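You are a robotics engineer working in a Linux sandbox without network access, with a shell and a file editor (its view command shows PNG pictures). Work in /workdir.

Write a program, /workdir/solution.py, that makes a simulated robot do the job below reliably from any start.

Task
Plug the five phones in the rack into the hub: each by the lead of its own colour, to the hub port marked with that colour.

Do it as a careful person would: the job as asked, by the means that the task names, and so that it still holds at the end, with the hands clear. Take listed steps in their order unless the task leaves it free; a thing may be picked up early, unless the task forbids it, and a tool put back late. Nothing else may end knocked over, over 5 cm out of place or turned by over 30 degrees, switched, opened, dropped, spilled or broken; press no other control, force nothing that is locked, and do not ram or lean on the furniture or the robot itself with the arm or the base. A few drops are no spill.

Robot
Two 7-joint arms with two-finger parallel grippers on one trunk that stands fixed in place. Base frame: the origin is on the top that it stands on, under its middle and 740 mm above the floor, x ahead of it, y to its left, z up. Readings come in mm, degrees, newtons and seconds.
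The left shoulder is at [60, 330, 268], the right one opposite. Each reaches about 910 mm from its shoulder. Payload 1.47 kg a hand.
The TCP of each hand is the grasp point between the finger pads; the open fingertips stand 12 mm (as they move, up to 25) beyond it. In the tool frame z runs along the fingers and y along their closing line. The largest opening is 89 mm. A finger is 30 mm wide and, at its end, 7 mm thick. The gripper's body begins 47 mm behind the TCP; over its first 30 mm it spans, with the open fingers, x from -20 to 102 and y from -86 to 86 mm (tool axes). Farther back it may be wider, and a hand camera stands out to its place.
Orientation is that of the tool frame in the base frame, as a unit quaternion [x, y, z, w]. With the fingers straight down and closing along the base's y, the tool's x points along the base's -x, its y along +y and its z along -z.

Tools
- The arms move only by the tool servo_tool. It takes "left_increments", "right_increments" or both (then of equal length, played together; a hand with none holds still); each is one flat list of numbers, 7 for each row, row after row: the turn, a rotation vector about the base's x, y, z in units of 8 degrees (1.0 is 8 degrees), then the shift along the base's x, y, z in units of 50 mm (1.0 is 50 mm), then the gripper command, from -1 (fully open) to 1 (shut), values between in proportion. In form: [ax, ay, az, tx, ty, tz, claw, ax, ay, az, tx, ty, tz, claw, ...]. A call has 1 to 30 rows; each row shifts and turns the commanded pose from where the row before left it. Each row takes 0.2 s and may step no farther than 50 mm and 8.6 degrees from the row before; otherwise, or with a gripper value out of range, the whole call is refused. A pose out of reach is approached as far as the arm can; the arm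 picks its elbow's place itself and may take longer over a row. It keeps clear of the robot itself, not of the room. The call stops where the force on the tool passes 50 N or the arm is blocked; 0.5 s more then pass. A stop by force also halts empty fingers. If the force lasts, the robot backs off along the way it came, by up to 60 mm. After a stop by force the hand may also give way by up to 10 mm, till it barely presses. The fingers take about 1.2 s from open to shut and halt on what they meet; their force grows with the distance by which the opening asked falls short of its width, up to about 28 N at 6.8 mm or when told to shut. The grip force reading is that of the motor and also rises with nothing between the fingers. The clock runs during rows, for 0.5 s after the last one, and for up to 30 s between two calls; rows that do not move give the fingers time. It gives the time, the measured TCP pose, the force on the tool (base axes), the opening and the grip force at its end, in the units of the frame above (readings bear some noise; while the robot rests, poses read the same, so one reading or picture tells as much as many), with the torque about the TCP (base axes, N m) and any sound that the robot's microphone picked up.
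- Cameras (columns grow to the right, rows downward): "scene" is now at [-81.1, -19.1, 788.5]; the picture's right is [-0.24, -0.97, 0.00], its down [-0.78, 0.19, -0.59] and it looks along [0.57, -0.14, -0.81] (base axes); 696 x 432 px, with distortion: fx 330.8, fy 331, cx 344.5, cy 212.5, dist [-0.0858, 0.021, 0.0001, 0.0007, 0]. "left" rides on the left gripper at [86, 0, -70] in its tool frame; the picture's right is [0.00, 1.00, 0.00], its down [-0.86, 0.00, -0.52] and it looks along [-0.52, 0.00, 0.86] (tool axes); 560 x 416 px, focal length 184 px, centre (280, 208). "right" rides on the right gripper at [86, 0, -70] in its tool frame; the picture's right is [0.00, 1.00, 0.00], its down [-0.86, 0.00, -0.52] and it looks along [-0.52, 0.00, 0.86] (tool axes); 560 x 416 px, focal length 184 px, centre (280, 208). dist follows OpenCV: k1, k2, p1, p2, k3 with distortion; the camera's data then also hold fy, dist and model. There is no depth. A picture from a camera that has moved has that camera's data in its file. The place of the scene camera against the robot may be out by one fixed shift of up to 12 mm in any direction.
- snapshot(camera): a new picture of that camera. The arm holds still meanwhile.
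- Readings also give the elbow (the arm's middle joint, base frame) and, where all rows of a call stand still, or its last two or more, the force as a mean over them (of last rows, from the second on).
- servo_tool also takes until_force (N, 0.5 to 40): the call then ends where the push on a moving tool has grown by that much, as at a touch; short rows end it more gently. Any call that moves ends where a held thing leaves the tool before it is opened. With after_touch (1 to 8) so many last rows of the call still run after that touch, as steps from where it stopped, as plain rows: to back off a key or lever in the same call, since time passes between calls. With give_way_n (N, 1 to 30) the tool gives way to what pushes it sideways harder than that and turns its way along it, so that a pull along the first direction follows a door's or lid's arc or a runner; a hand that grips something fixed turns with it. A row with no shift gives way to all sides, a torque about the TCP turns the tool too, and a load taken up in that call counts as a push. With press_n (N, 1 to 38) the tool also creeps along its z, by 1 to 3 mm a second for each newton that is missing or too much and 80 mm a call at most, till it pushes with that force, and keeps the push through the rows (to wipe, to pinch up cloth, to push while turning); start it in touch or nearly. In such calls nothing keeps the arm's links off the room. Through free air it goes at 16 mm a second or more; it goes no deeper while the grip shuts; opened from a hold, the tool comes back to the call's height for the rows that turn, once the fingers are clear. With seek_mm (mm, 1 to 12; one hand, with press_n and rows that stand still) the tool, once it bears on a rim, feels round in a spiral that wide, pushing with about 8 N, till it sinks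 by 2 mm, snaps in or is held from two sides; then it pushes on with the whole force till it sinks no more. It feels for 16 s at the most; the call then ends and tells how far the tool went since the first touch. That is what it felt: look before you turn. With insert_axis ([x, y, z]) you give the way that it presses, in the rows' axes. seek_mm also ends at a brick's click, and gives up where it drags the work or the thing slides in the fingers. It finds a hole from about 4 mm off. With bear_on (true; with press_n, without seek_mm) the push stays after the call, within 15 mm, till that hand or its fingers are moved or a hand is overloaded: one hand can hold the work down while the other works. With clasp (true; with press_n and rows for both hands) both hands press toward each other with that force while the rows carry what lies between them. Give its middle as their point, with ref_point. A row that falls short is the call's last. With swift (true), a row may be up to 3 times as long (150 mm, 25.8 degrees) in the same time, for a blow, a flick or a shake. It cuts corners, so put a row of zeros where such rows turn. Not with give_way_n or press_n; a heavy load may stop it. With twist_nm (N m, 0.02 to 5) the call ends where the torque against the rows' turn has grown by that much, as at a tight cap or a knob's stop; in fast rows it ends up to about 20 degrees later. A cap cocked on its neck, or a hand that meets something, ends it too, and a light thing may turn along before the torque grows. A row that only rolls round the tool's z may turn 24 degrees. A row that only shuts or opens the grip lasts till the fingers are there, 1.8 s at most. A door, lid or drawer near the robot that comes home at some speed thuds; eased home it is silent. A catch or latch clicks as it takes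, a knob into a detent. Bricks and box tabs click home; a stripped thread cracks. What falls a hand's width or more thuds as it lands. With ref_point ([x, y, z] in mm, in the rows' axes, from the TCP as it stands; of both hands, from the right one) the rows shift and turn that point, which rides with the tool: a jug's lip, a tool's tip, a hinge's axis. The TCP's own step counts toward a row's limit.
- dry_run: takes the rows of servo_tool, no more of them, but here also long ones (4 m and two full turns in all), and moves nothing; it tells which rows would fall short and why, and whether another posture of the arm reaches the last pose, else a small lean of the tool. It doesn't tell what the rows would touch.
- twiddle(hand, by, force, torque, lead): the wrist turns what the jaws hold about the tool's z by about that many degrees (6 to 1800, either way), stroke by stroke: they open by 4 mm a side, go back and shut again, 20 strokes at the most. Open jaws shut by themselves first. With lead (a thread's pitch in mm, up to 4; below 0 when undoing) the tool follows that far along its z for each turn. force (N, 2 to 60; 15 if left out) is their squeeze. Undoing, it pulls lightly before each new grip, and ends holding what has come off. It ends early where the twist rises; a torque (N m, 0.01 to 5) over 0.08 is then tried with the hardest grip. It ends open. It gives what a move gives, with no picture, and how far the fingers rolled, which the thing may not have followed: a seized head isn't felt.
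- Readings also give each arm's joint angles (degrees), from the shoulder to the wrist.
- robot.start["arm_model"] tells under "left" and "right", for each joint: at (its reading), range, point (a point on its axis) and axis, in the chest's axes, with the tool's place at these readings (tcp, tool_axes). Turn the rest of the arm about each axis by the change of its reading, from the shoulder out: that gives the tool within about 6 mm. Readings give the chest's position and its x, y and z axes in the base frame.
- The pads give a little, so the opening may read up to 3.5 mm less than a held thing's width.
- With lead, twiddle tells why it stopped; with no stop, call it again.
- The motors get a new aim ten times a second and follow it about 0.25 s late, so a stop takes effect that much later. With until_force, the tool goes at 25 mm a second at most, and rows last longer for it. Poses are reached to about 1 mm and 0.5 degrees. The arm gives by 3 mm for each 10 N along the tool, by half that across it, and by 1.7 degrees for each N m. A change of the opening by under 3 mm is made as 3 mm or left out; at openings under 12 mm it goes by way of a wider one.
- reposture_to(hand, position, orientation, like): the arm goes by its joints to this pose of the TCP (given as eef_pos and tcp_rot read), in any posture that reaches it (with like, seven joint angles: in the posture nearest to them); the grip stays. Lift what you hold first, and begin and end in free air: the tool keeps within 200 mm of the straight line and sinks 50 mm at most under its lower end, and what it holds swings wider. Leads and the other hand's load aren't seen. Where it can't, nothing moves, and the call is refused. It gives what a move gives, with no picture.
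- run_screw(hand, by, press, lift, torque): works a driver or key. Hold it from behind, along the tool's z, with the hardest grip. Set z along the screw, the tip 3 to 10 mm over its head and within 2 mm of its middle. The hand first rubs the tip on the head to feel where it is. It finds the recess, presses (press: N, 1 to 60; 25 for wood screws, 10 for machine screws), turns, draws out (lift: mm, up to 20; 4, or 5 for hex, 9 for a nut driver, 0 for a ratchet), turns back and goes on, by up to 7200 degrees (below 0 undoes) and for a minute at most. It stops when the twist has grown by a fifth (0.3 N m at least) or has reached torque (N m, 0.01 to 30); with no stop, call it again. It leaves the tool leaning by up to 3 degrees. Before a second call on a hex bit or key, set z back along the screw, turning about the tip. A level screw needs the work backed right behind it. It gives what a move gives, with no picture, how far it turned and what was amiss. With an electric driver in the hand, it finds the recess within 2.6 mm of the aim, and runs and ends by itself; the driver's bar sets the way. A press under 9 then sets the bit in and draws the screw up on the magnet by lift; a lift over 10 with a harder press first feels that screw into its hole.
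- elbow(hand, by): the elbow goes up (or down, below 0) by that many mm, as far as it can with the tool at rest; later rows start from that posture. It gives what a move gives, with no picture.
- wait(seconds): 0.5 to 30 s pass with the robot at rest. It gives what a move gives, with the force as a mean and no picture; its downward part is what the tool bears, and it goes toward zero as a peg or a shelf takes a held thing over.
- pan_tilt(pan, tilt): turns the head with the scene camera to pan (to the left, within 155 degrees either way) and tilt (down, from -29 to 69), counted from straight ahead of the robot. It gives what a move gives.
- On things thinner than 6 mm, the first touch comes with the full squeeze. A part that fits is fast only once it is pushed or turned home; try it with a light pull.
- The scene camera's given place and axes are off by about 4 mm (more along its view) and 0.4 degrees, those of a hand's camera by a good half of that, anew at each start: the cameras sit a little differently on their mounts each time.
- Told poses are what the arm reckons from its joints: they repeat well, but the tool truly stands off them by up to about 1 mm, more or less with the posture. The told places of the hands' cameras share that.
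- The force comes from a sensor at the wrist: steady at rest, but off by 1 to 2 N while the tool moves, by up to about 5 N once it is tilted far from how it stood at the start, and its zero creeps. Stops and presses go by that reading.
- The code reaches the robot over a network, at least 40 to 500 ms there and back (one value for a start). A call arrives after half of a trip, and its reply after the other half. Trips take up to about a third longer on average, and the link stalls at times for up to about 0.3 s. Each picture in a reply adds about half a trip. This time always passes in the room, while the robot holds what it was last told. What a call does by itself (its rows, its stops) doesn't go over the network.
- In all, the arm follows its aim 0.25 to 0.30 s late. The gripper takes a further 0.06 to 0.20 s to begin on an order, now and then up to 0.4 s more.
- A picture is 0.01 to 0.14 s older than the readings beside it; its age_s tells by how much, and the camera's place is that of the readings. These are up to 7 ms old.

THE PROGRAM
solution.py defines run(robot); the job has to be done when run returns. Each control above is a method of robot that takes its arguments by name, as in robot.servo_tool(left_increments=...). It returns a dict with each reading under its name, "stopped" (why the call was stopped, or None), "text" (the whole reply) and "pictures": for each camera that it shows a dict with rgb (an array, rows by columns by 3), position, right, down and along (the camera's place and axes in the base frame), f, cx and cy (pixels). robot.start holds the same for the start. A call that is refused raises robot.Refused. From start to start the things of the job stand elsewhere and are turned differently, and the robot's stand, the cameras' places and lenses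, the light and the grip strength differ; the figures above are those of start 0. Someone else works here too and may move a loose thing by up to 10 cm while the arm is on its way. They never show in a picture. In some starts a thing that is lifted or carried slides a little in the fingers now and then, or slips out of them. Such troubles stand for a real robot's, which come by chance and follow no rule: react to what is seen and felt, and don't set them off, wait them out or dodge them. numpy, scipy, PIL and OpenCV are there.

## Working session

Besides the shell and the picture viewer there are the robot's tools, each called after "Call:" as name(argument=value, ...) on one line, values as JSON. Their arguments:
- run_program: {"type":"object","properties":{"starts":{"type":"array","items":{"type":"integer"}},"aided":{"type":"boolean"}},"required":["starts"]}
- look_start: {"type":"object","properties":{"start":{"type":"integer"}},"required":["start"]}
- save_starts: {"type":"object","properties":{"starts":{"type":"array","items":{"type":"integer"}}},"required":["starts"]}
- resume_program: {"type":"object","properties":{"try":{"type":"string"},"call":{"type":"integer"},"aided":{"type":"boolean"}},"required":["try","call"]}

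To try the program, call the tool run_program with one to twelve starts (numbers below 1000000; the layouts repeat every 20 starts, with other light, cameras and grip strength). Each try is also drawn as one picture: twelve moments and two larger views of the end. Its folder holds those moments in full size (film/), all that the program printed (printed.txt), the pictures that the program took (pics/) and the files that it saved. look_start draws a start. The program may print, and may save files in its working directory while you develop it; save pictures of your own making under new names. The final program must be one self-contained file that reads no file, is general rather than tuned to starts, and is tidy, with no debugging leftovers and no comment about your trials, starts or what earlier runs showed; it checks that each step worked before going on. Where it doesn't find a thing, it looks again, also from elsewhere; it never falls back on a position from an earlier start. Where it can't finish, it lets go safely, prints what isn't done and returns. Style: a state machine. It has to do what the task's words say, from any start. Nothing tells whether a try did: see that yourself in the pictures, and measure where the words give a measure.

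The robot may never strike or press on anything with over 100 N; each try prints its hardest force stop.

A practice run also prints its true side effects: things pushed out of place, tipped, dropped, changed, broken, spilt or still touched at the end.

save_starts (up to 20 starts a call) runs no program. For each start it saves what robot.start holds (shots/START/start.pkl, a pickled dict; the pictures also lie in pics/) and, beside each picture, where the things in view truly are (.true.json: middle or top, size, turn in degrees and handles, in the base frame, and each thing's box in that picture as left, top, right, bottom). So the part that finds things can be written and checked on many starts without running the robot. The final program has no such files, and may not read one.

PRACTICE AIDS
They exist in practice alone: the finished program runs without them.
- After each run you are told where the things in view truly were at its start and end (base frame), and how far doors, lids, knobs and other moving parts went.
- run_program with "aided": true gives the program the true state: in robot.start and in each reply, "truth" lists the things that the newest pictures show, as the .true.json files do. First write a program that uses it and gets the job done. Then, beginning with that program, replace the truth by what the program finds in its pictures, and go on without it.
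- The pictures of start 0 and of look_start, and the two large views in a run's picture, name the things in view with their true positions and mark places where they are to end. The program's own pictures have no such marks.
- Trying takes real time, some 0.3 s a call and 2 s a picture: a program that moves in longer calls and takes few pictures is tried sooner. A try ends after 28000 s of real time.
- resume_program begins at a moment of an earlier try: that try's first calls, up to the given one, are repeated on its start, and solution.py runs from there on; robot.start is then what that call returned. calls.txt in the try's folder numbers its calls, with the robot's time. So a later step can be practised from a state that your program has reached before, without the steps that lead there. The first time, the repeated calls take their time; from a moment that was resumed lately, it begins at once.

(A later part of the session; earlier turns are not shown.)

```bash
cd /workdir && wc -l dev/src/*.py dev/hooks.py && cat dev/src/10_geometry.py dev/src/20_picture.py
```

```text
  116 dev/src/10_geometry.py
  127 dev/src/20_picture.py
  135 dev/src/30_rack.py
   94 dev/src/40_plug.py
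  134 dev/src/50_arm.py
   54 dev/src/60_insert.py
  409 dev/src/70_task.py
   77 dev/hooks.py
 1146 total
"""Plugs the five phones in the rack into the hub, each by the lead of its colour.

Each lead is done in two jobs: its flat plug goes into the hub, then its small
plug goes into the phone. A state machine takes every job through finding,
gripping, carrying, aiming, pushing home and checking. Units: mm, degrees, N.

Rack axes: a points out of the sockets, b to the left along the rack, z up; the
origin is on the table under the hub's middle. Plug axes: x runs from the tip to
the cable, z is up; the origin is the middle of the plastic body.
"""
from contextlib import suppress
from dataclasses import dataclass
from enum import Enum, auto

import cv2
import numpy as np
from scipy.optimize import least_squares, linear_sum_assignment
from scipy.spatial.transform import Rotation

UP = np.array([0.0, 0.0, 1.0])
FLAT = np.array([1.0, 1.0, 0.0])
HUES = {"red": 0.0, "yellow": 48.0, "green": 127.0, "blue": 220.0, "purple": 273.0}

PORT_SLOTS = (-104.0, -52.0, 0.0, 52.0, 104.0)
PHONE_SLOTS = (-176.0, -88.0, 0.0, 88.0, 176.0)
HUB_FRONT, HUB_TOP, PORT_HEIGHT = 35.0, 104.0, 88.0
PHONE_FRONT, PHONE_TOP, SOCKET_HEIGHT = 116.0, 56.0, 49.0
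MARK_MIDDLE, MARK_HALF, STRIPE_HEIGHT, STRIPE_HALF = 22.4, (11.0, 17.5), 101.0, 2.0
RACK_BACK, RACK_FRONT, RACK_HALF_WIDTH = -45.0, 135.0, 246.0


@dataclass(frozen=True)
class Kind:
    """One of a lead's two plugs: the size of its body, and the length and thickness of its tip."""
    name: str
    length: float
    width: float
    height: float
    tip: float
    tip_height: float

    @property
    def outline(self):
        """Half the size of the sharp box that looks like the rounded body."""
        return np.array([self.length, self.width - 0.7, self.height - 1.9]) / 2

    @property
    def nose(self):
        return np.array([-self.length / 2 - self.tip, 0.0, 0.0])


FLAT_PLUG = Kind("flat", 23.0, 16.0, 8.4, 10.0, 4.5)
SMALL_PLUG = Kind("small", 21.0, 12.4, 7.6, 7.0, 2.6)


def wrap(angle):
    return (angle + 180.0) % 360.0 - 180.0


def turned(yaw, pitch=0.0, roll=0.0):
    """Rotation matrix; a positive pitch raises the x axis."""
    return Rotation.from_euler("ZYX", [yaw, -pitch, roll], degrees=True).as_matrix()


def angles_of(rotation):
    yaw, pitch, roll = Rotation.from_matrix(rotation).as_euler("ZYX", degrees=True)
    return np.array([yaw, -pitch, roll])


def heading(yaw):
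    return np.array([np.cos(np.radians(yaw)), np.sin(np.radians(yaw)), 0.0])


def bearing(vector):
    return float(np.degrees(np.arctan2(vector[1], vector[0])))


def rectangle(middle, half_u, half_v):
    middle, half_u, half_v = (np.asarray(v, float) for v in (middle, half_u, half_v))
    return np.array([middle - half_u - half_v, middle + half_u - half_v,
                     middle + half_u + half_v, middle - half_u + half_v])


def box(low, high):
    return np.array([[x, y, z] for x in (low[0], high[0]) for y in (low[1], high[1]) for z in (low[2], high[2])], float)


@dataclass
class Pose:
    pos: np.ndarray
    rot: np.ndarray

    def to_world(self, local):
        return np.asarray(local, float) @ self.rot.T + self.pos

    def to_local(self, world):
        return (np.asarray(world, float) - self.pos) @ self.rot

    def carrying(self, inner):
        return Pose(self.to_world(inner.pos), self.rot @ inner.rot)

    def relative(self, other):
        return Pose(self.to_local(other.pos), self.rot.T @ other.rot)

    def inverse(self):
        return Pose(-self.pos @ self.rot, self.rot.T)

    @property
    def yaw(self):
        return bearing(self.rot[:, 0])

    @property
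    def pitch(self):
        return float(np.degrees(np.arcsin(np.clip(self.rot[2, 0], -1, 1))))


# ------------------------------------------------------------------ pictures

def told_camera(data):
    axes = np.column_stack([data["right"], data["down"], data["along"]])
    return Pose(np.array(data["position"], float), Rotation.from_matrix(axes).as_matrix())


class Picture:
    """A white-balanced picture with its camera's pose and, if a hand carries it, that hand's."""

    def __init__(self, data, camera=None, hand=None, opening=0.0):
        self.data, self.hand, self.opening = data, hand, opening
        self.camera = camera or told_camera(data)
        rgb = np.asarray(data["rgb"], np.float32)
        light = rgb.mean(2)
        plain = (np.ptp(rgb, axis=2) < 0.3 * light) & (rgb.max(2) < 250)
        bright = plain & (light >= np.percentile(light[plain], 55))
        self.rgb = rgb * (200.0 / np.median(rgb[bright], axis=0)).astype(np.float32)
        red, green, blue = self.rgb.transpose(2, 0, 1)
        self.chroma = np.dstack([red - (green + blue) / 2, (green - blue) * np.float32(np.sqrt(0.75))])
        self.shape = light.shape
        self._tints, self._shares = {}, {}

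    def project(self, points):
        """Pixel places (column, row) of points in the base frame."""
        local = self.camera.to_local(points)
        depth = np.maximum(local[..., 2], 1e-3)
        x, y = np.clip(local[..., 0] / depth, -9, 9), np.clip(local[..., 1] / depth, -9, 9)
        if "dist" in self.data:
            k1, k2, p1, p2, k3 = self.data["dist"]
            r2 = x * x + y * y
            gain = 1 + r2 * (k1 + r2 * (k2 + r2 * k3))
            x, y = (x * gain + 2 * p1 * x * y + p2 * (r2 + 2 * x * x),
                    y * gain + 2 * p2 * x * y + p1 * (r2 + 2 * y * y))
        focal = self.data["f"]
        return np.stack([self.data["cx"] - 0.5 + focal * x,
                         self.data["cy"] - 0.5 + self.data.get("fy", focal) * y], -1)

    def tint(self, colour):
        """How much of the colour each pixel holds; greys and other colours give nothing."""
        if colour not in self._tints:
            hue = heading(HUES[colour]).astype(np.float32)
            along = self.chroma @ hue[:2]
            across = np.abs(self.chroma @ np.array([-hue[1], hue[0]]))
            self._tints[colour] = np.maximum(along - 3.0 * np.maximum(across - 0.25 * along - 3.0, 0), 0)
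        return self._tints[colour]

    def share(self, colour):
        """The colour's cover of each pixel, from 0 to 1, evened out over light and shade."""
        if colour not in self._shares:
            tint = cv2.GaussianBlur(self.tint(colour), (0, 0), 0.6)
            level = cv2.GaussianBlur(cv2.dilate(tint, np.ones((5, 5))), (0, 0), 1.0)
            floor = 45.0 if colour == "yellow" else 24.0
            self._shares[colour] = np.clip(2.0 * tint / np.maximum(level, floor) - 0.6, 0, 1)
        return self._shares[colour]

    def sample(self, image, points):
        """The image's values where these points (rows by columns by 3) appear."""
        pixels = self.project(points).astype(np.float32)
        return cv2.remap(image, pixels[..., 0], pixels[..., 1], cv2.INTER_LINEAR)

    def outline(self, points, grow=0):
        """A mask of the points' convex outline."""
        mask = np.zeros(self.shape, np.uint8)
        hull = cv2.convexHull(np.round(self.project(points)).astype(np.int32))
        cv2.fillConvexPoly(mask, hull, 1)
        if grow:
            cv2.polylines(mask, [hull], True, 1, 2 * grow + 1)
        return mask.astype(bool)

    def gripper(self, grow=2):
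        """A mask of the hand that carries the camera, for openings up to 40 mm."""
        mask = np.zeros(self.shape, bool)
        if self.hand is not None:
            half = self.opening / 2
            finger = [(half, -25), (half + 7, -25), (half, 15), (half + 15, 12)]
            lever = [(half + 2, 12), (half + 16, 12), (half + 2, 50), (62, 50)]
            parts = [[(x, side * y, z) for x in (-15, 15) for y, z in part] for part in (finger, lever) for side in (-1, 1)]
            for part in parts + [box((-20, -50, 50), (35, 50, 80))]:
                mask |= self.outline(self.hand.to_world(part), grow)
        return mask


def ground_grid(low, high, step, height):
    """Level points between two corners; rows run along x, columns along y."""
    x, y = np.meshgrid(np.arange(low[0], high[0], step), np.arange(low[1], high[1], step), indexing="ij")
    return np.dstack([x, y, np.full_like(x, height, dtype=float)])


class Patch:
    """Some pixels of one picture and their tint, to be explained by the faces of a model."""

    def __init__(self, picture, image, region, faintest):
        rows, columns = np.nonzero(region)
        self.picture, self.pixels = picture, np.column_stack([columns, rows]).astype(float)
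        self.values = image[region].astype(float)
        self.level = np.percentile(self.values, 85) if len(self.values) >= 30 else 0.0
        self.shows = self.level > faintest

    def cover(self, quad, blur=1.15):
        """How much of each pixel a convex four-cornered face covers in a soft picture."""
        sides = quad[[1, 2, 3, 0]] - quad
        sense = np.sign(sides[0, 0] * sides[1, 1] - sides[0, 1] * sides[1, 0])
        inward = sense * sides[:, ::-1] * (-1, 1) / (np.hypot(sides[:, :1], sides[:, 1:]) + 1e-9)
        inside = np.tanh((self.pixels @ inward.T - (quad * inward).sum(1)) / blur) / 2
        return np.maximum(inside[:, 0] + inside[:, 2], 0) * np.maximum(inside[:, 1] + inside[:, 3], 0)

    def errors(self, layers):
        """What is left when the faces' layers are mixed to match the tint, in alike strengths."""
        layers = np.column_stack(layers)
        total = layers.sum(1)
        level = max(total @ self.values / (total @ total + 1e-6), 0.5 * self.level)
        pull = 1.5 * np.eye(layers.shape[1])
        strengths = np.linalg.solve(layers.T @ layers + pull, layers.T @ self.values + pull.diagonal() * level)
        return (layers @ np.maximum(strengths, 0.35 * level) - self.values) / self.level


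def solve(errors, start, scale):
    """Robust least squares."""
    return least_squares(errors, start, loss="soft_l1", f_scale=0.15, x_scale=scale,
                         max_nfev=20, ftol=1e-4, xtol=1e-4).x


def root_mean_square(values):
    return float(np.sqrt(np.mean(np.square(values))))
```

```bash
cd /workdir && cat dev/src/30_rack.py
```

```text
# ---------------------------------------------------------------------- rack

@dataclass
class Rack:
    """Where the rack stands, and the b of each colour's hub port and phone."""
    pose: Pose
    ports: dict
    phones: dict

    def point(self, a, b, z=0.0):
        return self.pose.to_world((a, b, z))

    def socket(self, colour, kind):
        """The mouth of the socket that takes this plug, in rack axes."""
        if kind is FLAT_PLUG:
            return np.array([HUB_FRONT, self.ports[colour], PORT_HEIGHT])
        return np.array([PHONE_FRONT, self.phones[colour], SOCKET_HEIGHT])

    def distance(self, point):
        """How far a point lies outside the rack's footprint."""
        a, b, _ = self.pose.to_local(point)
        return float(np.hypot(max(RACK_BACK - a, a - RACK_FRONT, 0), max(abs(b) - RACK_HALF_WIDTH, 0)))

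    def coloured_parts(self, picture, colour, grow=3):
        """A mask of the phone and the hub's mark that share a lead's colour."""
        phone, port = self.phones[colour], self.ports[colour]
        return (picture.outline(self.pose.to_world(box((20, phone - 39, 41), (PHONE_FRONT + 1, phone + 39, PHONE_TOP))), grow)
                | picture.outline(self.pose.to_world(box((8, port - 19, 95), (HUB_FRONT, port + 19, HUB_TOP))), grow))


def spot_rack(pictures):
    """The rack's rough pose from the row of five coloured marks, or None."""
    step, best, found = 4.0, 2.6, None
    grid = ground_grid((-320, -560), (320, 560), step, HUB_TOP)
    for picture in pictures:
        for yaw in range(-42, 43, 3):
            points = Pose(np.array([400.0, 0.0, 0.0]), turned(yaw)).to_world(grid)
            marks = []
            for colour in HUES:
                view = picture.sample(picture.share(colour), points)
                around = (cv2.boxFilter(view, -1, (15, 11), normalize=False)
                          - cv2.boxFilter(view, -1, (11, 9), normalize=False)) / 66
                marks.append(cv2.blur(view, (9, 5)) - 1.5 * around)
            slots = np.array([np.roll(marks, -round(b / step), axis=2) for b in PORT_SLOTS])
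            score = np.minimum(slots.max(0).sum(0), slots.max(1).sum(0))
            peak = np.unravel_index(score.argmax(), score.shape)
            if score[peak] > best:
                best, found = score[peak], Pose((points[peak] - MARK_MIDDLE * heading(yaw)) * FLAT, turned(yaw))
    return found


def read_colours(pictures, pose, slots, low, high, height):
    """Gives each colour the slot whose patch, between two corners, shows it best."""
    seen = np.zeros((len(HUES), len(slots)))
    for picture in pictures:
        for row, colour in enumerate(HUES):
            share = picture.share(colour)
            for column, b in enumerate(slots):
                patch = pose.to_world(ground_grid(low, high, 1.5, height) + (0, b, 0))
                seen[row, column] = max(seen[row, column], picture.sample(share, patch).mean())
    rows, columns = linear_sum_assignment(-seen)
    if seen[rows, columns].min() < 0.2:
        return None
    return {colour: slots[column] for colour, column in zip(HUES, columns)}


def read_rack(pictures, pose):
    ports = read_colours(pictures, pose, PORT_SLOTS, (14, -12), (29, 13), HUB_TOP)
    phones = read_colours(pictures, pose, PHONE_SLOTS, (PHONE_FRONT - 9, -25), (PHONE_FRONT + 1, 26), PHONE_TOP)
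    return Rack(pose, ports, phones) if ports and phones else None


class MarkPatch(Patch):
    """One of the hub's marks, with the stripe below it on the hub's front."""

    def __init__(self, picture, colour, pose, b, margin, hidden):
        self.top = rectangle((MARK_MIDDLE, b, HUB_TOP), (MARK_HALF[0], 0, 0), (0, MARK_HALF[1], 0))
        self.stripe = rectangle((HUB_FRONT, b, STRIPE_HEIGHT), (0, 0, STRIPE_HALF), (0, MARK_HALF[1], 0))
        super().__init__(picture, picture.share(colour), picture.outline(pose.to_world(self.top), margin) & ~hidden, 0.5)

    def misfit(self, pose):
        layers = [self.cover(self.picture.project(pose.to_world(self.top)))]
        if pose.to_local(self.picture.camera.pos)[0] > HUB_FRONT + 5:
            layers.append(self.cover(self.picture.project(pose.to_world(self.stripe))))
        return self.errors(layers)


def fit_rack(pictures, rack, calibrate=False, hidden=None):
    """Fits the marks to one camera's pictures and gives the rack's pose, or None.

    To calibrate, the camera's place on its hand is fitted too and put right in the pictures.
    """
    free = 9 if calibrate else 3
    spread = np.array([30, 30, 10, 2, 2, 2, 0.3, 0.3, 0.3])[:free]
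    cameras, change = [picture.camera for picture in pictures], np.zeros(free)

    def pose_at(change):
        return Pose(rack.pose.pos + (change[0], change[1], 0), turned(rack.pose.yaw + change[2]))

    def misfits(change):
        if calibrate:
            correction = Pose(change[3:6], Rotation.from_rotvec(change[6:], degrees=True).as_matrix())
            for picture, camera in zip(pictures, cameras):
                picture.camera = camera.carrying(correction)
        pose = pose_at(change)
        return [patch.misfit(pose) for patch in patches]

    for margin in (8, 3):
        patches = []
        for picture in pictures:
            mask = picture.gripper(6 if calibrate else 2) | (False if hidden is None else hidden)
            patches += [MarkPatch(picture, colour, pose_at(change), b, margin, mask) for colour, b in rack.ports.items()]
        patches = [patch for patch in patches if patch.shows]
        if len(patches) < 2:
            return None
        change = solve(lambda trial: np.concatenate(misfits(trial) + [0.3 * trial / spread]), change, np.minimum(spread, 1))
        matched = sum(root_mean_square(misfit) < 0.2 for misfit in misfits(change))
    return pose_at(change) if matched >= max(2, 0.5 * len(patches)) else None


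def measure_socket(picture, rack, colour):
    """Where the phone's socket shows against its place in the rack (along b and z), or None."""
    step, mouth = 0.25, rack.socket(colour, SMALL_PLUG)
    z, b = np.mgrid[-7:7 + step:step, -14:14 + step:step]
    points = rack.pose.to_world(mouth + np.dstack([np.zeros_like(b), b, z]))
    face = picture.sample(picture.tint(colour), points)
    z, b = np.mgrid[-4.5:4.5 + step:step, -8:8 + step:step]
    hole = (1 - np.tanh((np.abs(b) - 5.5) / 0.8)) * (1 - np.tanh((np.abs(z) - 2.9) / 1.1))
    match = cv2.matchTemplate(face, -hole.astype(np.float32), cv2.TM_CCOEFF_NORMED)
    row, column = np.unravel_index(match.argmax(), match.shape)
    if match[row, column] < 0.75:
        return None
    return (np.array([column, row]) - (np.array(match.shape[::-1]) - 1) / 2) * step
```

```bash
cd /workdir && cat dev/src/40_plug.py
```

```text
# --------------------------------------------------------------------- plugs

RELIEF_LENGTH, RELIEF_RADIUS = 8.0, 2.8


@dataclass
class Sighting:
    """A plug's pose as fitted to pictures; misfit is the mean error as a share of its colour."""
    kind: Kind
    pose: Pose
    misfit: float


class PlugPatch(Patch):
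    """A plug's body and the root of its cable in one picture."""

    def __init__(self, picture, colour, kind, pose, margin, hidden):
        self.half = kind.outline
        region = picture.outline(pose.to_world(box(-self.half, self.half)), margin) & ~hidden
        super().__init__(picture, picture.tint(colour), region, 10.0)

    def misfit(self, pose):
        """One layer stands for each half of each face of the body, and one for the cable's root."""
        eye, spans = pose.to_local(self.picture.camera.pos), np.diag(self.half)
        across = np.cross(eye, (1.0, 0.0, 0.0))
        across *= RELIEF_RADIUS / (np.linalg.norm(across) + 1e-9)
        quads = [rectangle(np.sign(eye[axis]) * spans[axis], spans[axis - 1], spans[axis - 2]) for axis in range(3)]
        quads.append(rectangle(spans[0] + (RELIEF_LENGTH - 1, 0, 0), (RELIEF_LENGTH, 0, 0), across))
        quads = self.picture.project(pose.to_world(np.array(quads)))
        front, back = self.picture.project(pose.to_world([-spans[0], spans[0]]))
        rearward = np.clip((self.pixels - front) @ (back - front) / ((back - front) @ (back - front) + 1.0), 0, 1)
        end, side, top = (self.cover(quads[axis]) * (abs(eye[axis]) > self.half[axis]) for axis in range(3))
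        root = self.cover(quads[3])
        if eye[0] > 0:
            end, side, top = end * (1 - root), side * (1 - root), top * (1 - root)
        else:
            root = root * np.clip(1 - end - side - top, 0, 1)
        return self.errors([end, root, side * rearward, side * (1 - rearward), top * rearward, top * (1 - rearward)])


def fit_plug(pictures, colour, kind, guess, spread, hidden=None, margins=(6, 3)):
    """Fits the plug's box to the pictures. spread: trust in the guess's x, y, z, yaw, pitch, roll."""
    start, spread = angles_of(guess.rot), np.asarray(spread, float)
    level_axes, change = turned(start[0]), np.zeros(6)
    hidden = hidden or [picture.gripper() for picture in pictures]

    def pose_at(change):
        return Pose(guess.pos + level_axes @ change[:3], turned(*(start + change[3:])))

    def errors(change):
        pose = pose_at(change)
        return np.concatenate([patch.misfit(pose) for patch in patches] + [0.25 * change / spread])

    for margin in margins:
        patches = [PlugPatch(picture, colour, kind, pose_at(change), margin, mask) for picture, mask in zip(pictures, hidden)]
        patches = [patch for patch in patches if patch.shows]
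        if 2 * len(patches) <= len(pictures):
            return Sighting(kind, guess, 1.0)
        change = solve(errors, change, [1, 1, 1, 5, 5, 8])
    pose = pose_at(change)
    return Sighting(kind, pose, float(np.mean([root_mean_square(patch.misfit(pose)) for patch in patches])))


def thick_places(pictures, colour, hidden, middle, heights):
    """Places where all pictures show a lump of the colour with a cable leaving it: rough plug poses."""
    step = 2.0
    shares = [picture.share(colour) * ~mask for picture, mask in zip(pictures, hidden)]

    def common(points):
        return np.min([picture.sample(share, points) for picture, share in zip(pictures, shares)], axis=0)

    grid = ground_grid(middle - 280, middle + 280, step, 0.0)
    lumps = np.array([cv2.GaussianBlur(common(grid + z * UP), (0, 0), 4.0 / step) - 0.001 * z for z in heights])
    best, level = lumps.max(0), lumps.argmax(0)
    peaks = np.argwhere((best == cv2.dilate(best, np.ones((21, 21)))) & (best > 0.55))
    yaws, found = np.arange(0, 360, 10), []
    rings = np.array([[radius * heading(yaw) for yaw in yaws] for radius in (15, 18, 21, 24, 27)])
    for row, column in sorted(peaks, key=lambda peak: -best[tuple(peak)]):
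        centre = grid[row, column] + heights[level[row, column]] * UP
        around = np.mean([picture.sample(share, centre + rings) for picture, share in zip(pictures, shares)], axis=0)
        if around[2:].mean() < 0.25:
            found.append(Pose(centre, turned(yaws[around.mean(0).argmax()])))
    return found[:4]


def spot_plugs(pictures, colour, kinds, hidden, middle, heights=(7.0,)):
    """The lead's plugs that the pictures show, each as a list of its fits, best kind first."""
    plugs = []
    for guess in thick_places(pictures, colour, hidden, middle, heights):
        fits = [fit_plug(pictures, colour, kind, guess, (8, 8, 3, 30, 10, 5), hidden, (4, 2)) for kind in kinds]
        plugs.append(sorted(fits, key=lambda fit: fit.misfit))
    return sorted((fits for fits in plugs if fits[0].misfit < 0.25), key=lambda fits: fits[0].misfit)
```

```bash
cd /workdir && cat dev/src/50_arm.py dev/src/60_insert.py
```

```text
# ---------------------------------------------------------------------- arms

FLIP = np.diag([1.0, -1.0, -1.0])
FULL_OPENING, FINGERTIP, FINGER_HALF_WIDTH = 88.8, 25.0, 15.0
ARM_LENGTH, WRIST_OFFSET, LEVEL_HEIGHT = 640.0, 76.0, 21.0
PICK_OPENING, CLEAR_HEIGHT = 28.0, 170.0


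class Setback(Exception):
    """A step did not work; the state machine recovers from it."""


def claw_for(opening):
    return 1 - 2 * opening / FULL_OPENING


class Arm:
    """One arm, steered by its hand frame: at the TCP, x toward the camera, z up the fingers."""

    def __init__(self, robot, name):
        self.robot, self.name = robot, name
        self.side = 1.0 if name == "left" else -1.0
        self.shoulder = np.array([60.0, 330.0 * self.side, 0.0])
        self.claw = claw_for(PICK_OPENING)
        self.read(robot.start)
        self.lens = self.hand.relative(told_camera(robot.start["pictures"][name]))

    def read(self, reply):
        self.hand = Pose(np.array(reply[f"{self.name}_eef_pos"], float),
                         Rotation.from_quat(reply[f"{self.name}_tcp_rot"]).as_matrix() @ FLIP)
        self.force = np.array(reply[f"{self.name}_force"], float)
        self.opening = reply[f"{self.name}_opening"]
        self.joints = np.array(reply[f"{self.name}_joint angles"], float)
        self.stopped, self.heard = reply.get("stopped"), str(reply.get("heard") or "")

    @property
    def pos(self):
        return self.hand.pos

    @property
    def yaw(self):
        """The hand's yaw, counted on past half a turn as the wrist is wound."""
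        wound = bearing(self.pos - self.shoulder) + self.side * self.joints[6]
        return wound + wrap(self.hand.yaw - wound)

    def easiest_yaw(self, point, yaw):
        """The same heading, counted so that the wrist is least wound at that point."""
        straight = bearing(point - self.shoulder)
        return straight + wrap(yaw - straight)

    def within_reach(self, point):
        """The nearest place at the same height that the hand gets to with its fingers down."""
        offset = (point - self.shoulder) * FLAT
        radius = np.linalg.norm(offset)
        farthest = np.sqrt(ARM_LENGTH ** 2 - (point[2] - LEVEL_HEIGHT) ** 2) + WRIST_OFFSET
        return point + offset * (np.clip(radius, 240.0 if point[2] > 60 else 218.0, farthest) / radius - 1)

    def reaches(self, point):
        return np.linalg.norm(self.within_reach(point) - point) < 1.0

    def play(self, rows, **limits):
        for first in range(0, len(rows), 30):
            numbers = [float(value) for row in rows[first:first + 30] for value in (*row, self.claw)]
            self.read(self.robot.servo_tool(**{f"{self.name}_increments": numbers}, **limits))
            if self.stopped:
                break

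    def travel(self, *waypoints, step=40.0, turn=8.0, **limits):
        """Goes through (position, yaw[, pitch]) waypoints; tells whether it got to the last."""
        pos, rot, rows = self.pos, self.hand.rot, []
        angles = np.array([self.yaw, *angles_of(rot)[1:]])
        for goal, yaw, *pitch in waypoints:
            change = np.array([yaw, sum(pitch), 0.0]) - angles
            count = int(max(np.linalg.norm(goal - pos) / step, np.abs(change).sum() / turn)) + 1
            for k in range(1, count + 1):
                following = turned(*(angles + change * k / count))
                rows.append([*Rotation.from_matrix(following @ rot.T).as_rotvec(degrees=True) / 8, *(goal - pos) / count / 50])
                rot = following
            pos, angles = np.array(goal, float), angles + change
        self.play(rows, **limits)
        return not self.stopped and np.linalg.norm(self.pos - pos) < 8.0

    def go(self, *waypoints, **options):
        if not self.travel(*waypoints, **options):
            raise Setback(f"the {self.name} arm was held up")

    def shift(self, offset, step=30.0, **limits):
        count = int(np.linalg.norm(offset) / step) + 1
        self.play([[0, 0, 0, *np.asarray(offset) / count / 50]] * count, **limits)

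    def settle(self, goal, tolerance=0.4):
        for _ in range(3):
            if np.abs(goal - self.pos).max() < tolerance:
                break
            self.shift(0.9 * (goal - self.pos))

    def rise(self, height):
        if self.pos[2] < height - 2:
            self.travel((self.within_reach(self.pos * FLAT + height * UP), self.yaw), step=25)

    def fly(self, goal, yaw):
        """Takes the empty hand to a pose, passing over everything on the table."""
        goal = self.within_reach(goal)
        if np.linalg.norm((goal - self.pos)[:2]) > 20 or abs(yaw - self.yaw) > 10:
            self.rise(CLEAR_HEIGHT)
            self.go((self.within_reach(goal * FLAT + max(goal[2], CLEAR_HEIGHT) * UP), yaw), step=45)
        if np.linalg.norm(goal - self.pos) > 3:
            self.go((goal, yaw), step=25)

    def unwind(self):
        """Brings an elbow that has swung aside back up over the hand."""
        if abs(self.joints[2]) > 55 and self.pos[2] > 200:
            facing = bearing(self.pos - self.shoulder)
            like = [facing, 0.0, 0.0, 110.0, 0.0, 70.0, float(np.clip(self.side * (self.yaw - facing), -170, 170))]
            orientation = Rotation.from_matrix(self.hand.rot @ FLIP).as_quat().tolist()
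            with suppress(self.robot.Refused):
                self.read(self.robot.reposture_to(hand=self.name, position=self.pos.tolist(),
                                                  orientation=orientation, like=like))

    def park(self):
        home = np.array([290.0, 450.0 * self.side, 300.0])
        if np.linalg.norm(self.pos - home) > 10:
            self.fly(home, 0.0)
            self.unwind()

    def grip(self, opening):
        self.claw = claw_for(opening)
        self.play([[0.0] * 6])

    def look(self):
        data = self.robot.snapshot(camera=self.name)["pictures"][self.name]
        return Picture(data, self.hand.carrying(self.lens), self.hand, self.opening)


# ----------------------------------------------------------------- inserting

TOUCH_FORCE, PROBE_FORCE, HARDEST_PUSH, ARM_STIFFNESS = 2.5, 10.0, 30.0, 1.8


class Insertion:
    """Feels for a socket with the held plug, likeliest spot first, and pushes the plug home."""

    def __init__(self, arm, kind, axes, target, attitude, doubt):
        """target: the TCP with the plug's tip at the mouth; doubt: how unsure its height is."""
        self.arm, self.kind, self.axes, self.target, self.attitude = arm, kind, axes, target, attitude
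        self.z, self.b = np.mgrid[-7:7.1:0.25, -4:4.1:0.25]
        self.belief = (1 + ((self.b / 0.7) ** 2 + (self.z / doubt) ** 2) / 4) ** -3.0
        self.face = None

    def place(self):
        return (self.arm.pos - self.target) @ self.axes

    def likeliest(self):
        gain = cv2.GaussianBlur(cv2.blur(self.belief, (7, 7)), (0, 0), 1.5)
        spot = np.unravel_index(gain.argmax(), gain.shape)
        return np.array([0.0, self.b[spot], self.z[spot]])

    def probe(self, spot, force_limit):
        """Pushes at one spot, giving way sideways, and harder the deeper the tip sinks."""
        arm = self.arm
        standoff = 4.0 if self.face is None else self.face + 3.0
        start = self.target + self.axes @ (spot + (standoff, 0.0, -0.4))
        arm.go((start, *self.attitude), step=5)
        arm.settle(start)
        rest, step, touch = arm.force, np.array([-4.0, 0.0, 0.0]), None
        for _ in range(26):
            arm.shift(self.axes @ step, step=2.1)
            force, place = (arm.force - rest) @ self.axes, self.place()
            if "snap" in arm.heard:
                arm.shift(self.axes[:, 0] * max(force[0] - 1.0, 0.0) / ARM_STIFFNESS)
                return True
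            if touch is None and force[0] > TOUCH_FORCE:
                touch = place
                self.face = place[0] if self.face is None else max(self.face, place[0])
            sunk = 0.0 if touch is None else self.face - place[0]
            if force[0] > min(force_limit + 5.0 * sunk, HARDEST_PUSH) or place[0] < -self.kind.tip - 6:
                break
            step = np.array([-1.8, 0.3 * force[1], 0.3 * force[2]])
        arm.shift(self.axes[:, 0] * (max(force[0], 0.0) / ARM_STIFFNESS + standoff - place[0] - 1.0), step=4)
        if touch is None or sunk > self.kind.tip - 3:
            raise Setback("the plug went in without clicking home")
        self.belief[(np.abs(self.b - touch[1]) < 0.9) & (np.abs(self.z - touch[2]) < 0.9)] *= 0.12
        return False

    def run(self):
        return any(self.probe(self.likeliest(), PROBE_FORCE + 0.4 * count) for count in range(14))
```

```bash
cd /workdir && cat dev/src/70_task.py
```

```text
# ------------------------------------------------------------- state machine

LOOP_ROOM, TAUT_LENGTH, GRIP_MARGIN = 195.0, 225.0, 4.0
MOST_SETBACKS = 6


class State(Enum):
    SURVEY = auto()
    CHOOSE = auto()
    FIND = auto()
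    INSPECT = auto()
    GRIP = auto()
    CARRY = auto()
    AIM = auto()
    PUSH = auto()
    RELEASE = auto()
    PUT_DOWN = auto()
    RECOVER = auto()
    REVIEW = auto()
    DONE = auto()


@dataclass(eq=False)
class Job:
    """One plug to be seated. side: 1 if its lead loops out to the left, -1 to the right."""
    colour: str
    kind: Kind
    side: float
    near: np.ndarray
    partner: "Job" = None
    seated: bool = False
    setbacks: int = 0

    def __str__(self):
        return f"the {self.colour} lead to {'the hub' if self.kind is FLAT_PLUG else 'its phone'}"


class Task:
    def __init__(self, robot):
        self.robot = robot
        self.left, self.right = Arm(robot, "left"), Arm(robot, "right")
        self.arm = self.left
        self.rack = self.job = None
        self.jobs, self.lead_places = [], []
        self.plug = self.other_end = self.held = self.first_look = self.insertion = None
        self.good_grip = False
        self.surveys = self.reviews = 0

    def run(self):
        state = State.SURVEY
        while state is not State.DONE:
            try:
                state = getattr(self, state.name.lower())()
            except (Setback, self.robot.Refused) as trouble:
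                print(f"Setback in {state.name}: {trouble}")
                state = State.CHOOSE if state is State.RECOVER else State.RECOVER
        self.finish()

    # helpers

    def use(self, arm):
        if arm is not self.arm:
            self.arm.park()
            self.arm = arm
        return arm

    def overlook(self, spot, height=260.0):
        """A picture of the table around a spot, by the nearer hand."""
        arm = self.use(self.left if spot[1] > 120 else self.right)
        arm.fly(spot * FLAT + (-20.0, 0.0, height), 0.0)
        arm.unwind()
        return arm.look()

    def sweep(self, near):
        """Spots that cover the table, beginning with the given one."""
        spots = [np.array([x, y, 0.0]) for x in (380.0, 580.0) for y in (-420.0, -140.0, 140.0, 420.0)]
        return [near] + sorted(spots, key=lambda spot: np.linalg.norm(spot - near))

    def update_rack(self, picture, hidden=None):
        """Fits the rack anew to a picture, wherever it has got to; tells whether that worked."""
        pose = fit_rack([picture], self.rack, hidden=hidden)
        if pose is None and (rough := spot_rack([picture])) is not None:
            pose = fit_rack([picture], Rack(rough, self.rack.ports, self.rack.phones), hidden=hidden)
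        if pose is not None:
            self.rack.pose = pose
        return pose is not None

    def home_of(self, job):
        """The pose of the job's plug when it is seated."""
        middle = self.rack.socket(job.colour, job.kind) + (job.kind.length / 2, 0, 0)
        return self.rack.pose.carrying(Pose(middle, np.eye(3)))

    def landing(self, job):
        """Where, and along which heading, the job's plug lies best while the lead's other plug is seated."""
        root = self.home_of(job.partner).to_world((job.partner.kind.length / 2, 0, 0)) * FLAT
        places = np.array(self.lead_places or [root + (1000, 1000, 0)])
        outline = cv2.convexHull(places[:, :2].astype(np.float32))

        def cost(yaw):
            spot = root + TAUT_LENGTH * heading(yaw)
            on_mat = cv2.pointPolygonTest(outline, (float(spot[0]), float(spot[1])), True) + 75
            past_edge = spot[0] - places[:, 0].max() - 40
            room = self.rack.pose.to_local(spot)[0] - LOOP_ROOM - 10 * (job.setbacks % 3)
            return abs(room) + 3 * max(on_mat, 0) + 2 * max(past_edge, 0) + 2 * max(-room - 15, 0)

        yaw = min(self.rack.pose.yaw + job.side * np.arange(26, 80, 2), key=cost)
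        return root + TAUT_LENGTH * heading(yaw), yaw

    def check_hold(self):
        if self.arm.opening < self.held.kind.width - 2.5:
            self.job.near = self.arm.pos * FLAT
            raise Setback("the plug slipped out of the fingers")

    def look_at_hold(self):
        """The held plug as it shows between the fingers, in hand axes."""
        picture = self.arm.look()
        guess = self.arm.hand.carrying(self.held.pose)
        seen = fit_plug([picture], self.job.colour, self.held.kind, guess, (3, 1, 3, 0.5, 8, 0.5),
                        [np.zeros(picture.shape, bool)])
        return picture, Sighting(seen.kind, self.arm.hand.relative(seen.pose), seen.misfit)

    def is_seated(self, job, pictures):
        home = self.home_of(job)
        hidden = [picture.gripper() | self.rack.coloured_parts(picture, job.colour, 0) for picture in pictures]
        seen = fit_plug(pictures, job.colour, job.kind, home, (5, 2, 0.5, 3, 3, 2), hidden)
        offset = home.to_local(seen.pose.pos)
        return seen.misfit < 0.3 and np.abs(offset).max() < 3.5

    # states

    def survey(self):
        """Finds the rack, calibrates both hand cameras on its marks and lists the jobs."""
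        self.surveys += 1
        first = [Picture(data) for data in self.robot.start["pictures"].values()]
        rough = spot_rack(first) if self.surveys == 1 else None
        spots = iter(self.sweep(np.array([380.0, 0.0, 0.0])))
        while rough is None:
            if (spot := next(spots, None)) is None:
                raise Setback("the rack is not in sight")
            rough = spot_rack([self.overlook(spot, 320.0)])
        for arm in (self.left, self.right):
            self.rack = self.calibrate(self.use(arm), rough)
            rough = self.rack.pose
        self.map_leads(first)
        return State.CHOOSE

    def calibrate(self, arm, rough):
        pictures = []
        for turn, height, back in ((0, 260, 20), (-100, 190, 20), (0, 160, -60), (75, 170, 20)):
            yaw = rough.yaw + turn * arm.side
            arm.fly(rough.to_world((MARK_MIDDLE, 0, height)) - back * heading(yaw), yaw)
            pictures.append(arm.look())
            if len(pictures) == 1 and (rough := spot_rack(pictures)) is None:
                raise Setback("the rack is not where it was seen")
        rack = read_rack(pictures, rough)
        pose = rack and fit_rack(pictures, rack, calibrate=True)
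        if pose is None:
            raise Setback("the hub's marks were not made out")
        arm.lens = pictures[0].hand.relative(pictures[0].camera)
        return Rack(pose, rack.ports, rack.phones)

    def map_leads(self, first):
        def plugs_in(picture, colour, middle):
            hidden = [picture.gripper() | self.rack.coloured_parts(picture, colour)]
            places = [fits[0].pose.pos for fits in spot_plugs([picture], colour, [SMALL_PLUG], hidden, middle)]
            return [place for place in places if self.rack.distance(place) > 20][:2]

        beside = self.rack.point(80, -RACK_HALF_WIDTH - 130)
        glimpsed = [place for colour in HUES for place in plugs_in(first[1], colour, beside)]
        middle = (np.min(glimpsed, axis=0) + np.max(glimpsed, axis=0)) / 2 if len(glimpsed) > 6 else beside
        picture = self.overlook(middle, 340.0)
        for colour, b in sorted(self.rack.phones.items(), key=lambda item: (item[1] <= 0, abs(item[1]))):
            places = plugs_in(picture, colour, middle)
            self.lead_places += places
            near, side = np.mean(places, axis=0) if len(places) == 2 else middle, 1.0 if b > 0 else -1.0
            flat = Job(colour, FLAT_PLUG, side, near)
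            flat.partner = Job(colour, SMALL_PLUG, side, near, flat)
            self.jobs += [flat, flat.partner]

    def choose(self):
        if not self.jobs:
            return State.SURVEY if self.surveys < 4 else State.DONE
        waiting = [job for job in self.jobs if not job.seated and job.setbacks < MOST_SETBACKS
                   and (job.kind is FLAT_PLUG or job.partner.seated)]
        self.job = waiting[0] if waiting else None
        return State.FIND if waiting else State.REVIEW

    def find(self):
        """Looks over the table for the job's plug, or else for its lead's other end."""
        job = self.job
        kinds = [job.kind] if job.partner.seated else [FLAT_PLUG, SMALL_PLUG]
        for spot in self.sweep(job.near):
            height = 230.0 if job.partner.seated else 330.0
            pictures = [self.overlook(spot, height)]
            self.arm.fly(self.arm.pos + (0.0, -70.0 * self.arm.side, -20.0), 0.0)
            pictures.append(self.arm.look())
            if job.partner.seated:
                self.update_rack(pictures[1])
            hidden = [picture.gripper() | self.rack.coloured_parts(picture, job.colour) for picture in pictures]
            plugs = spot_plugs(pictures, job.colour, kinds, hidden, spot, np.arange(5.0, 70.0, 8.0))
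            plugs = [fits for fits in plugs
                     if not job.partner.seated or np.linalg.norm(fits[0].pose.pos - self.home_of(job.partner).pos) > 50]
            plugs = sorted(plugs, key=lambda fits: fits[0].misfit + 0.1 * (self.rack.distance(fits[0].pose.pos) == 0))[:len(kinds)]
            if plugs:
                plugs.sort(key=lambda fits: sum(fit.misfit * (1 if fit.kind is job.kind else -1) for fit in fits))
                self.plug = plugs[0][0]
                self.other_end = plugs[1][0].pose.pos if len(plugs) > 1 else None
                return State.INSPECT
        raise Setback(f"the {job.colour} lead is not in sight")

    def grip_yaw(self, arm, pose):
        """The plug's heading, counted the way its cable has turned or the wrist likes best."""
        if self.job.partner.seated:
            middle = self.rack.pose.yaw - 100 * self.job.side
            return middle + wrap(pose.yaw - middle)
        return arm.easiest_yaw(pose.pos, pose.yaw)

    def inspect(self):
        """Measures the plug from three close views; the last is from just above the grip."""
        job, plug = self.job, self.plug
        arms = [self.left, self.right] if job.partner.seated and job.side > 0 else [self.right, self.left]
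        arm = self.use(min(arms, key=lambda arm: not arm.reaches(plug.pose.to_world((8, 0, 20)))))
        kinds = [job.kind] if job.partner.seated else [FLAT_PLUG, SMALL_PLUG]
        pictures, hidden = [], []
        for x, y, z in ((-45, 50, 85), (-45, -50, 85), (6, 0, 45)):
            yaw = self.grip_yaw(arm, plug.pose) if len(pictures) != 1 else yaw
            goal = arm.within_reach(plug.pose.pos + turned(yaw) @ (x, y, z))
            if self.rack.distance(goal) < 25:
                goal[2] = max(goal[2], CLEAR_HEIGHT if self.rack.pose.to_local(goal)[0] < 100 else 115.0)
            if pictures:
                arm.go((goal * FLAT + max(goal[2], arm.pos[2]) * UP, yaw), (goal, yaw), step=25)
            else:
                arm.fly(goal, yaw)
            pictures.append(arm.look())
            hidden.append(pictures[-1].gripper() | self.rack.coloured_parts(pictures[-1], job.colour))
            spread = (10, 10, 3, 30, 10, 10) if len(pictures) == 1 else (10, 10, 10, 30, 30, 30)
            plug = min((fit_plug(pictures, job.colour, kind, plug.pose, spread, hidden) for kind in kinds),
                       key=lambda fit: fit.misfit)
            if plug.misfit > 0.25:
                raise Setback(f"the {job.colour} plug is not where it was seen")
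        if plug.kind is not job.kind and self.other_end is not None and self.plug.kind is job.kind:
            self.plug = Sighting(plug.kind, Pose(self.other_end, turned(plug.pose.yaw + 180)), 0.0)
            self.other_end = plug.pose.pos
            return State.INSPECT
        self.plug = plug
        return State.GRIP

    def grip(self):
        """Feels down to what the plug lies on and shuts the fingers on its body."""
        arm, plug, kind = self.arm, self.plug.pose, self.plug.kind
        yaw, slope = self.grip_yaw(arm, plug), np.radians(plug.pitch)
        forward = FINGER_HALF_WIDTH + GRIP_MARGIN - kind.length / 2
        above = plug.pos + forward * heading(yaw) + (FINGERTIP + 10) * UP
        arm.go((above * FLAT + arm.pos[2] * UP, yaw), (above, yaw), step=10)
        arm.settle(above, 0.7)
        arm.shift(-22 * UP, step=2.5, until_force=3)
        floor = arm.pos[2] - FINGERTIP if arm.stopped else None
        arm.shift(0.5 * UP)
        arm.grip(0)
        tip_height = max(kind.height / 2 - kind.tip * abs(np.sin(slope)), kind.tip_height / 2)
        held = Pose(arm.hand.to_local(plug.pos) * (1, 0, 1), turned(0, plug.pitch - arm.hand.pitch))
        if floor is not None and abs(plug.to_world(kind.nose)[2] - floor - tip_height) < 2.5:
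            held.pos[2] += floor + tip_height - plug.to_world(kind.nose)[2]
        self.held = Sighting(kind, held, 0.0)
        if arm.opening < 4.5:
            raise Setback("the fingers missed the plug")
        self.good_grip = (kind is self.job.kind and abs(arm.opening - kind.width) < 1.6
                          and abs(plug.pitch) < 25 and held.pos[2] > 2 - FINGERTIP)
        if not self.good_grip:
            self.job.setbacks += 1
            return State.PUT_DOWN
        arm.go((arm.pos + 20 * UP, yaw), step=10)
        self.check_hold()
        self.first_look = self.look_at_hold()[1]
        return State.CARRY

    def hand_target(self):
        """The TCP, yaw and pitch with which the held plug's tip is level at its socket's mouth."""
        mouth = self.rack.pose.carrying(Pose(self.rack.socket(self.job.colour, self.job.kind), np.eye(3)))
        hand = mouth.carrying(Pose(self.held.pose.to_world(self.job.kind.nose), self.held.pose.rot).inverse())
        return hand.pos, hand.yaw, hand.pitch

    def lift_lead(self):
        """Peels the whole lead off the table until it hangs from the hand."""
        arm, yaw, start = self.arm, self.arm.yaw, self.arm.pos * FLAT
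        run = (self.other_end * FLAT - start) if self.other_end is not None else 150 * heading(yaw)
        easier = yaw - np.sign(yaw) * max(abs(yaw) - 140, 0)
        arm.go((start + 0.1 * run + 110 * UP, easier), (start + 0.4 * run + 220 * UP, easier),
               (arm.within_reach(start + 0.6 * run + 370 * UP), easier, 15), step=25)

    def lay_lead(self, end, yaw, last):
        """Sets the hanging plug down far out along a heading, then draws the lead back to lie behind the hand."""
        out = heading(yaw)
        self.arm.go((end + 110 * out + 370 * UP, yaw, 30), step=30)
        self.check_hold()
        self.arm.go((end + 165 * out + 320 * UP, yaw, 30), (end + 165 * out + 262 * UP, yaw, 30), step=15)
        self.arm.go((end + 115 * out + 235 * UP, yaw, 20), (end + 55 * out + 195 * UP, (2 * yaw + last[1]) / 3, 8),
                    last, step=15, turn=5)

    def carry(self):
        job, arm, rack = self.job, self.arm, self.rack
        target, yaw, _ = self.hand_target()
        out, across = rack.pose.rot[:, 0], rack.pose.rot[:, 1]
        if job.partner.seated:
            arm.go((arm.pos * FLAT + max(target[2], arm.pos[2]) * UP, arm.yaw),
                   (target + 62 * out + 35 * job.side * across + 3 * UP, yaw), step=12, turn=6)
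        else:
            job.partner.near, direction = self.landing(job.partner)
            self.lift_lead()
            self.check_hold()
            self.lay_lead(target * FLAT + 12 * out, direction, (target + 25 * out + 55 * UP, yaw))
        self.check_hold()
        return State.AIM

    def aim(self):
        """Measures the socket and the held plug once more, right in front of the socket."""
        job, arm, rack = self.job, self.arm, self.rack
        out = rack.pose.rot[:, 0]
        if job.kind is FLAT_PLUG:
            picture = arm.look()
            plug = picture.outline(arm.hand.carrying(self.held.pose).to_world(box((-25, -9, -6), (40, 9, 6))), 2)
            if not self.update_rack(picture, plug):
                raise Setback("the hub is not in sight")
        target, yaw, pitch = self.hand_target()
        arm.go((target + 20 * out, yaw, pitch), step=10, turn=5)
        self.check_hold()
        picture, seen = self.look_at_hold()
        shift = np.zeros(3)
        if job.kind is SMALL_PLUG and (socket := measure_socket(picture, rack, job.colour)) is not None:
            shift = socket[0] * rack.pose.rot[:, 1]
        self.insertion = Insertion(arm, job.kind, rack.pose.rot, target + shift, (yaw, pitch), 0.9)
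        return State.PUSH

    def push(self):
        if not self.insertion.run():
            raise Setback("the socket was not found by touch")
        return State.RELEASE

    def release(self):
        """Lets go, lifts the hand clear and looks whether the plug stayed in."""
        job, arm = self.job, self.arm
        arm.grip(job.kind.width + 12)
        self.held, yaw = None, arm.yaw
        above = arm.pos * FLAT + CLEAR_HEIGHT * UP
        arm.go((arm.pos + 40 * UP, yaw, arm.hand.pitch), (arm.within_reach(above), yaw), step=20)
        arm.claw = claw_for(PICK_OPENING)
        arm.go((arm.within_reach(above - 70 * self.rack.pose.rot[:, 0]), yaw))
        job.seated = self.is_seated(job, [arm.look()])
        if not job.seated:
            job.near = self.home_of(job).to_world((60, 0, 0))
            raise Setback("the plug did not stay in")
        return State.CHOOSE

    def put_down(self):
        """Lays the held plug flat on the table with its cable drawn straight, to be gripped afresh."""
        job, arm = self.job, self.arm
        if job.partner.seated:
            spot, direction = self.landing(job)
            yaw = direction - 180 * job.side
            arm.go((arm.pos * FLAT + max(arm.pos[2] + 20, 95) * UP, arm.yaw), step=12)
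            arm.go((arm.within_reach(spot + 95 * UP), yaw), step=12, turn=6)
        else:
            spot = np.mean(self.lead_places, axis=0) * FLAT + (-140.0, 0.0, 0.0)
            self.lift_lead()
            self.lay_lead(spot + (30, 0, 0), 0.0, (arm.within_reach(spot + 90 * UP), 0.0))
        arm.shift((FINGERTIP - 3 - arm.pos[2]) * UP, step=4, until_force=4)
        job.near = arm.pos * FLAT + (0 if job.partner.seated else 140 * heading(arm.yaw))
        self.let_go()
        return State.CHOOSE

    def let_go(self):
        self.held = None
        self.arm.grip(PICK_OPENING)
        self.arm.rise(CLEAR_HEIGHT)

    def recover(self):
        if self.job:
            self.job.setbacks += 1
        if self.held and self.good_grip and self.arm.opening > 4.5:
            self.good_grip = False
            self.arm.shift(12 * self.arm.hand.rot[:, 0], step=6)
            return State.PUT_DOWN
        self.let_go()
        return State.CHOOSE

    def review(self):
        """Looks at every plug once more; any that is not seated is done again."""
        self.reviews += 1
        for b in (-130.0, 0.0, 130.0):
            arm = self.use(self.left if b > 0 else self.right)
            arm.fly(self.rack.point(40, b, 190), self.rack.pose.yaw)
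            picture = arm.look()
            self.update_rack(picture)
            for job in self.jobs:
                if job.seated and abs(self.rack.socket(job.colour, job.kind)[1] - b) < 65:
                    job.seated = self.is_seated(job, [picture])
                    job.near = self.home_of(job).to_world((60, 0, 0))
        again = any(not job.seated and job.setbacks < MOST_SETBACKS for job in self.jobs)
        return State.CHOOSE if again and self.reviews < 3 else State.DONE

    def finish(self):
        with suppress(Setback, self.robot.Refused):
            self.arm.park()
        undone = [str(job) for job in self.jobs if not job.seated] if self.jobs else ["any lead, as the rack was not found"]
        print("Not plugged in: " + "; ".join(undone) if undone else "All five phones are plugged into the hub.")


def run(robot):
    Task(robot).run()
```

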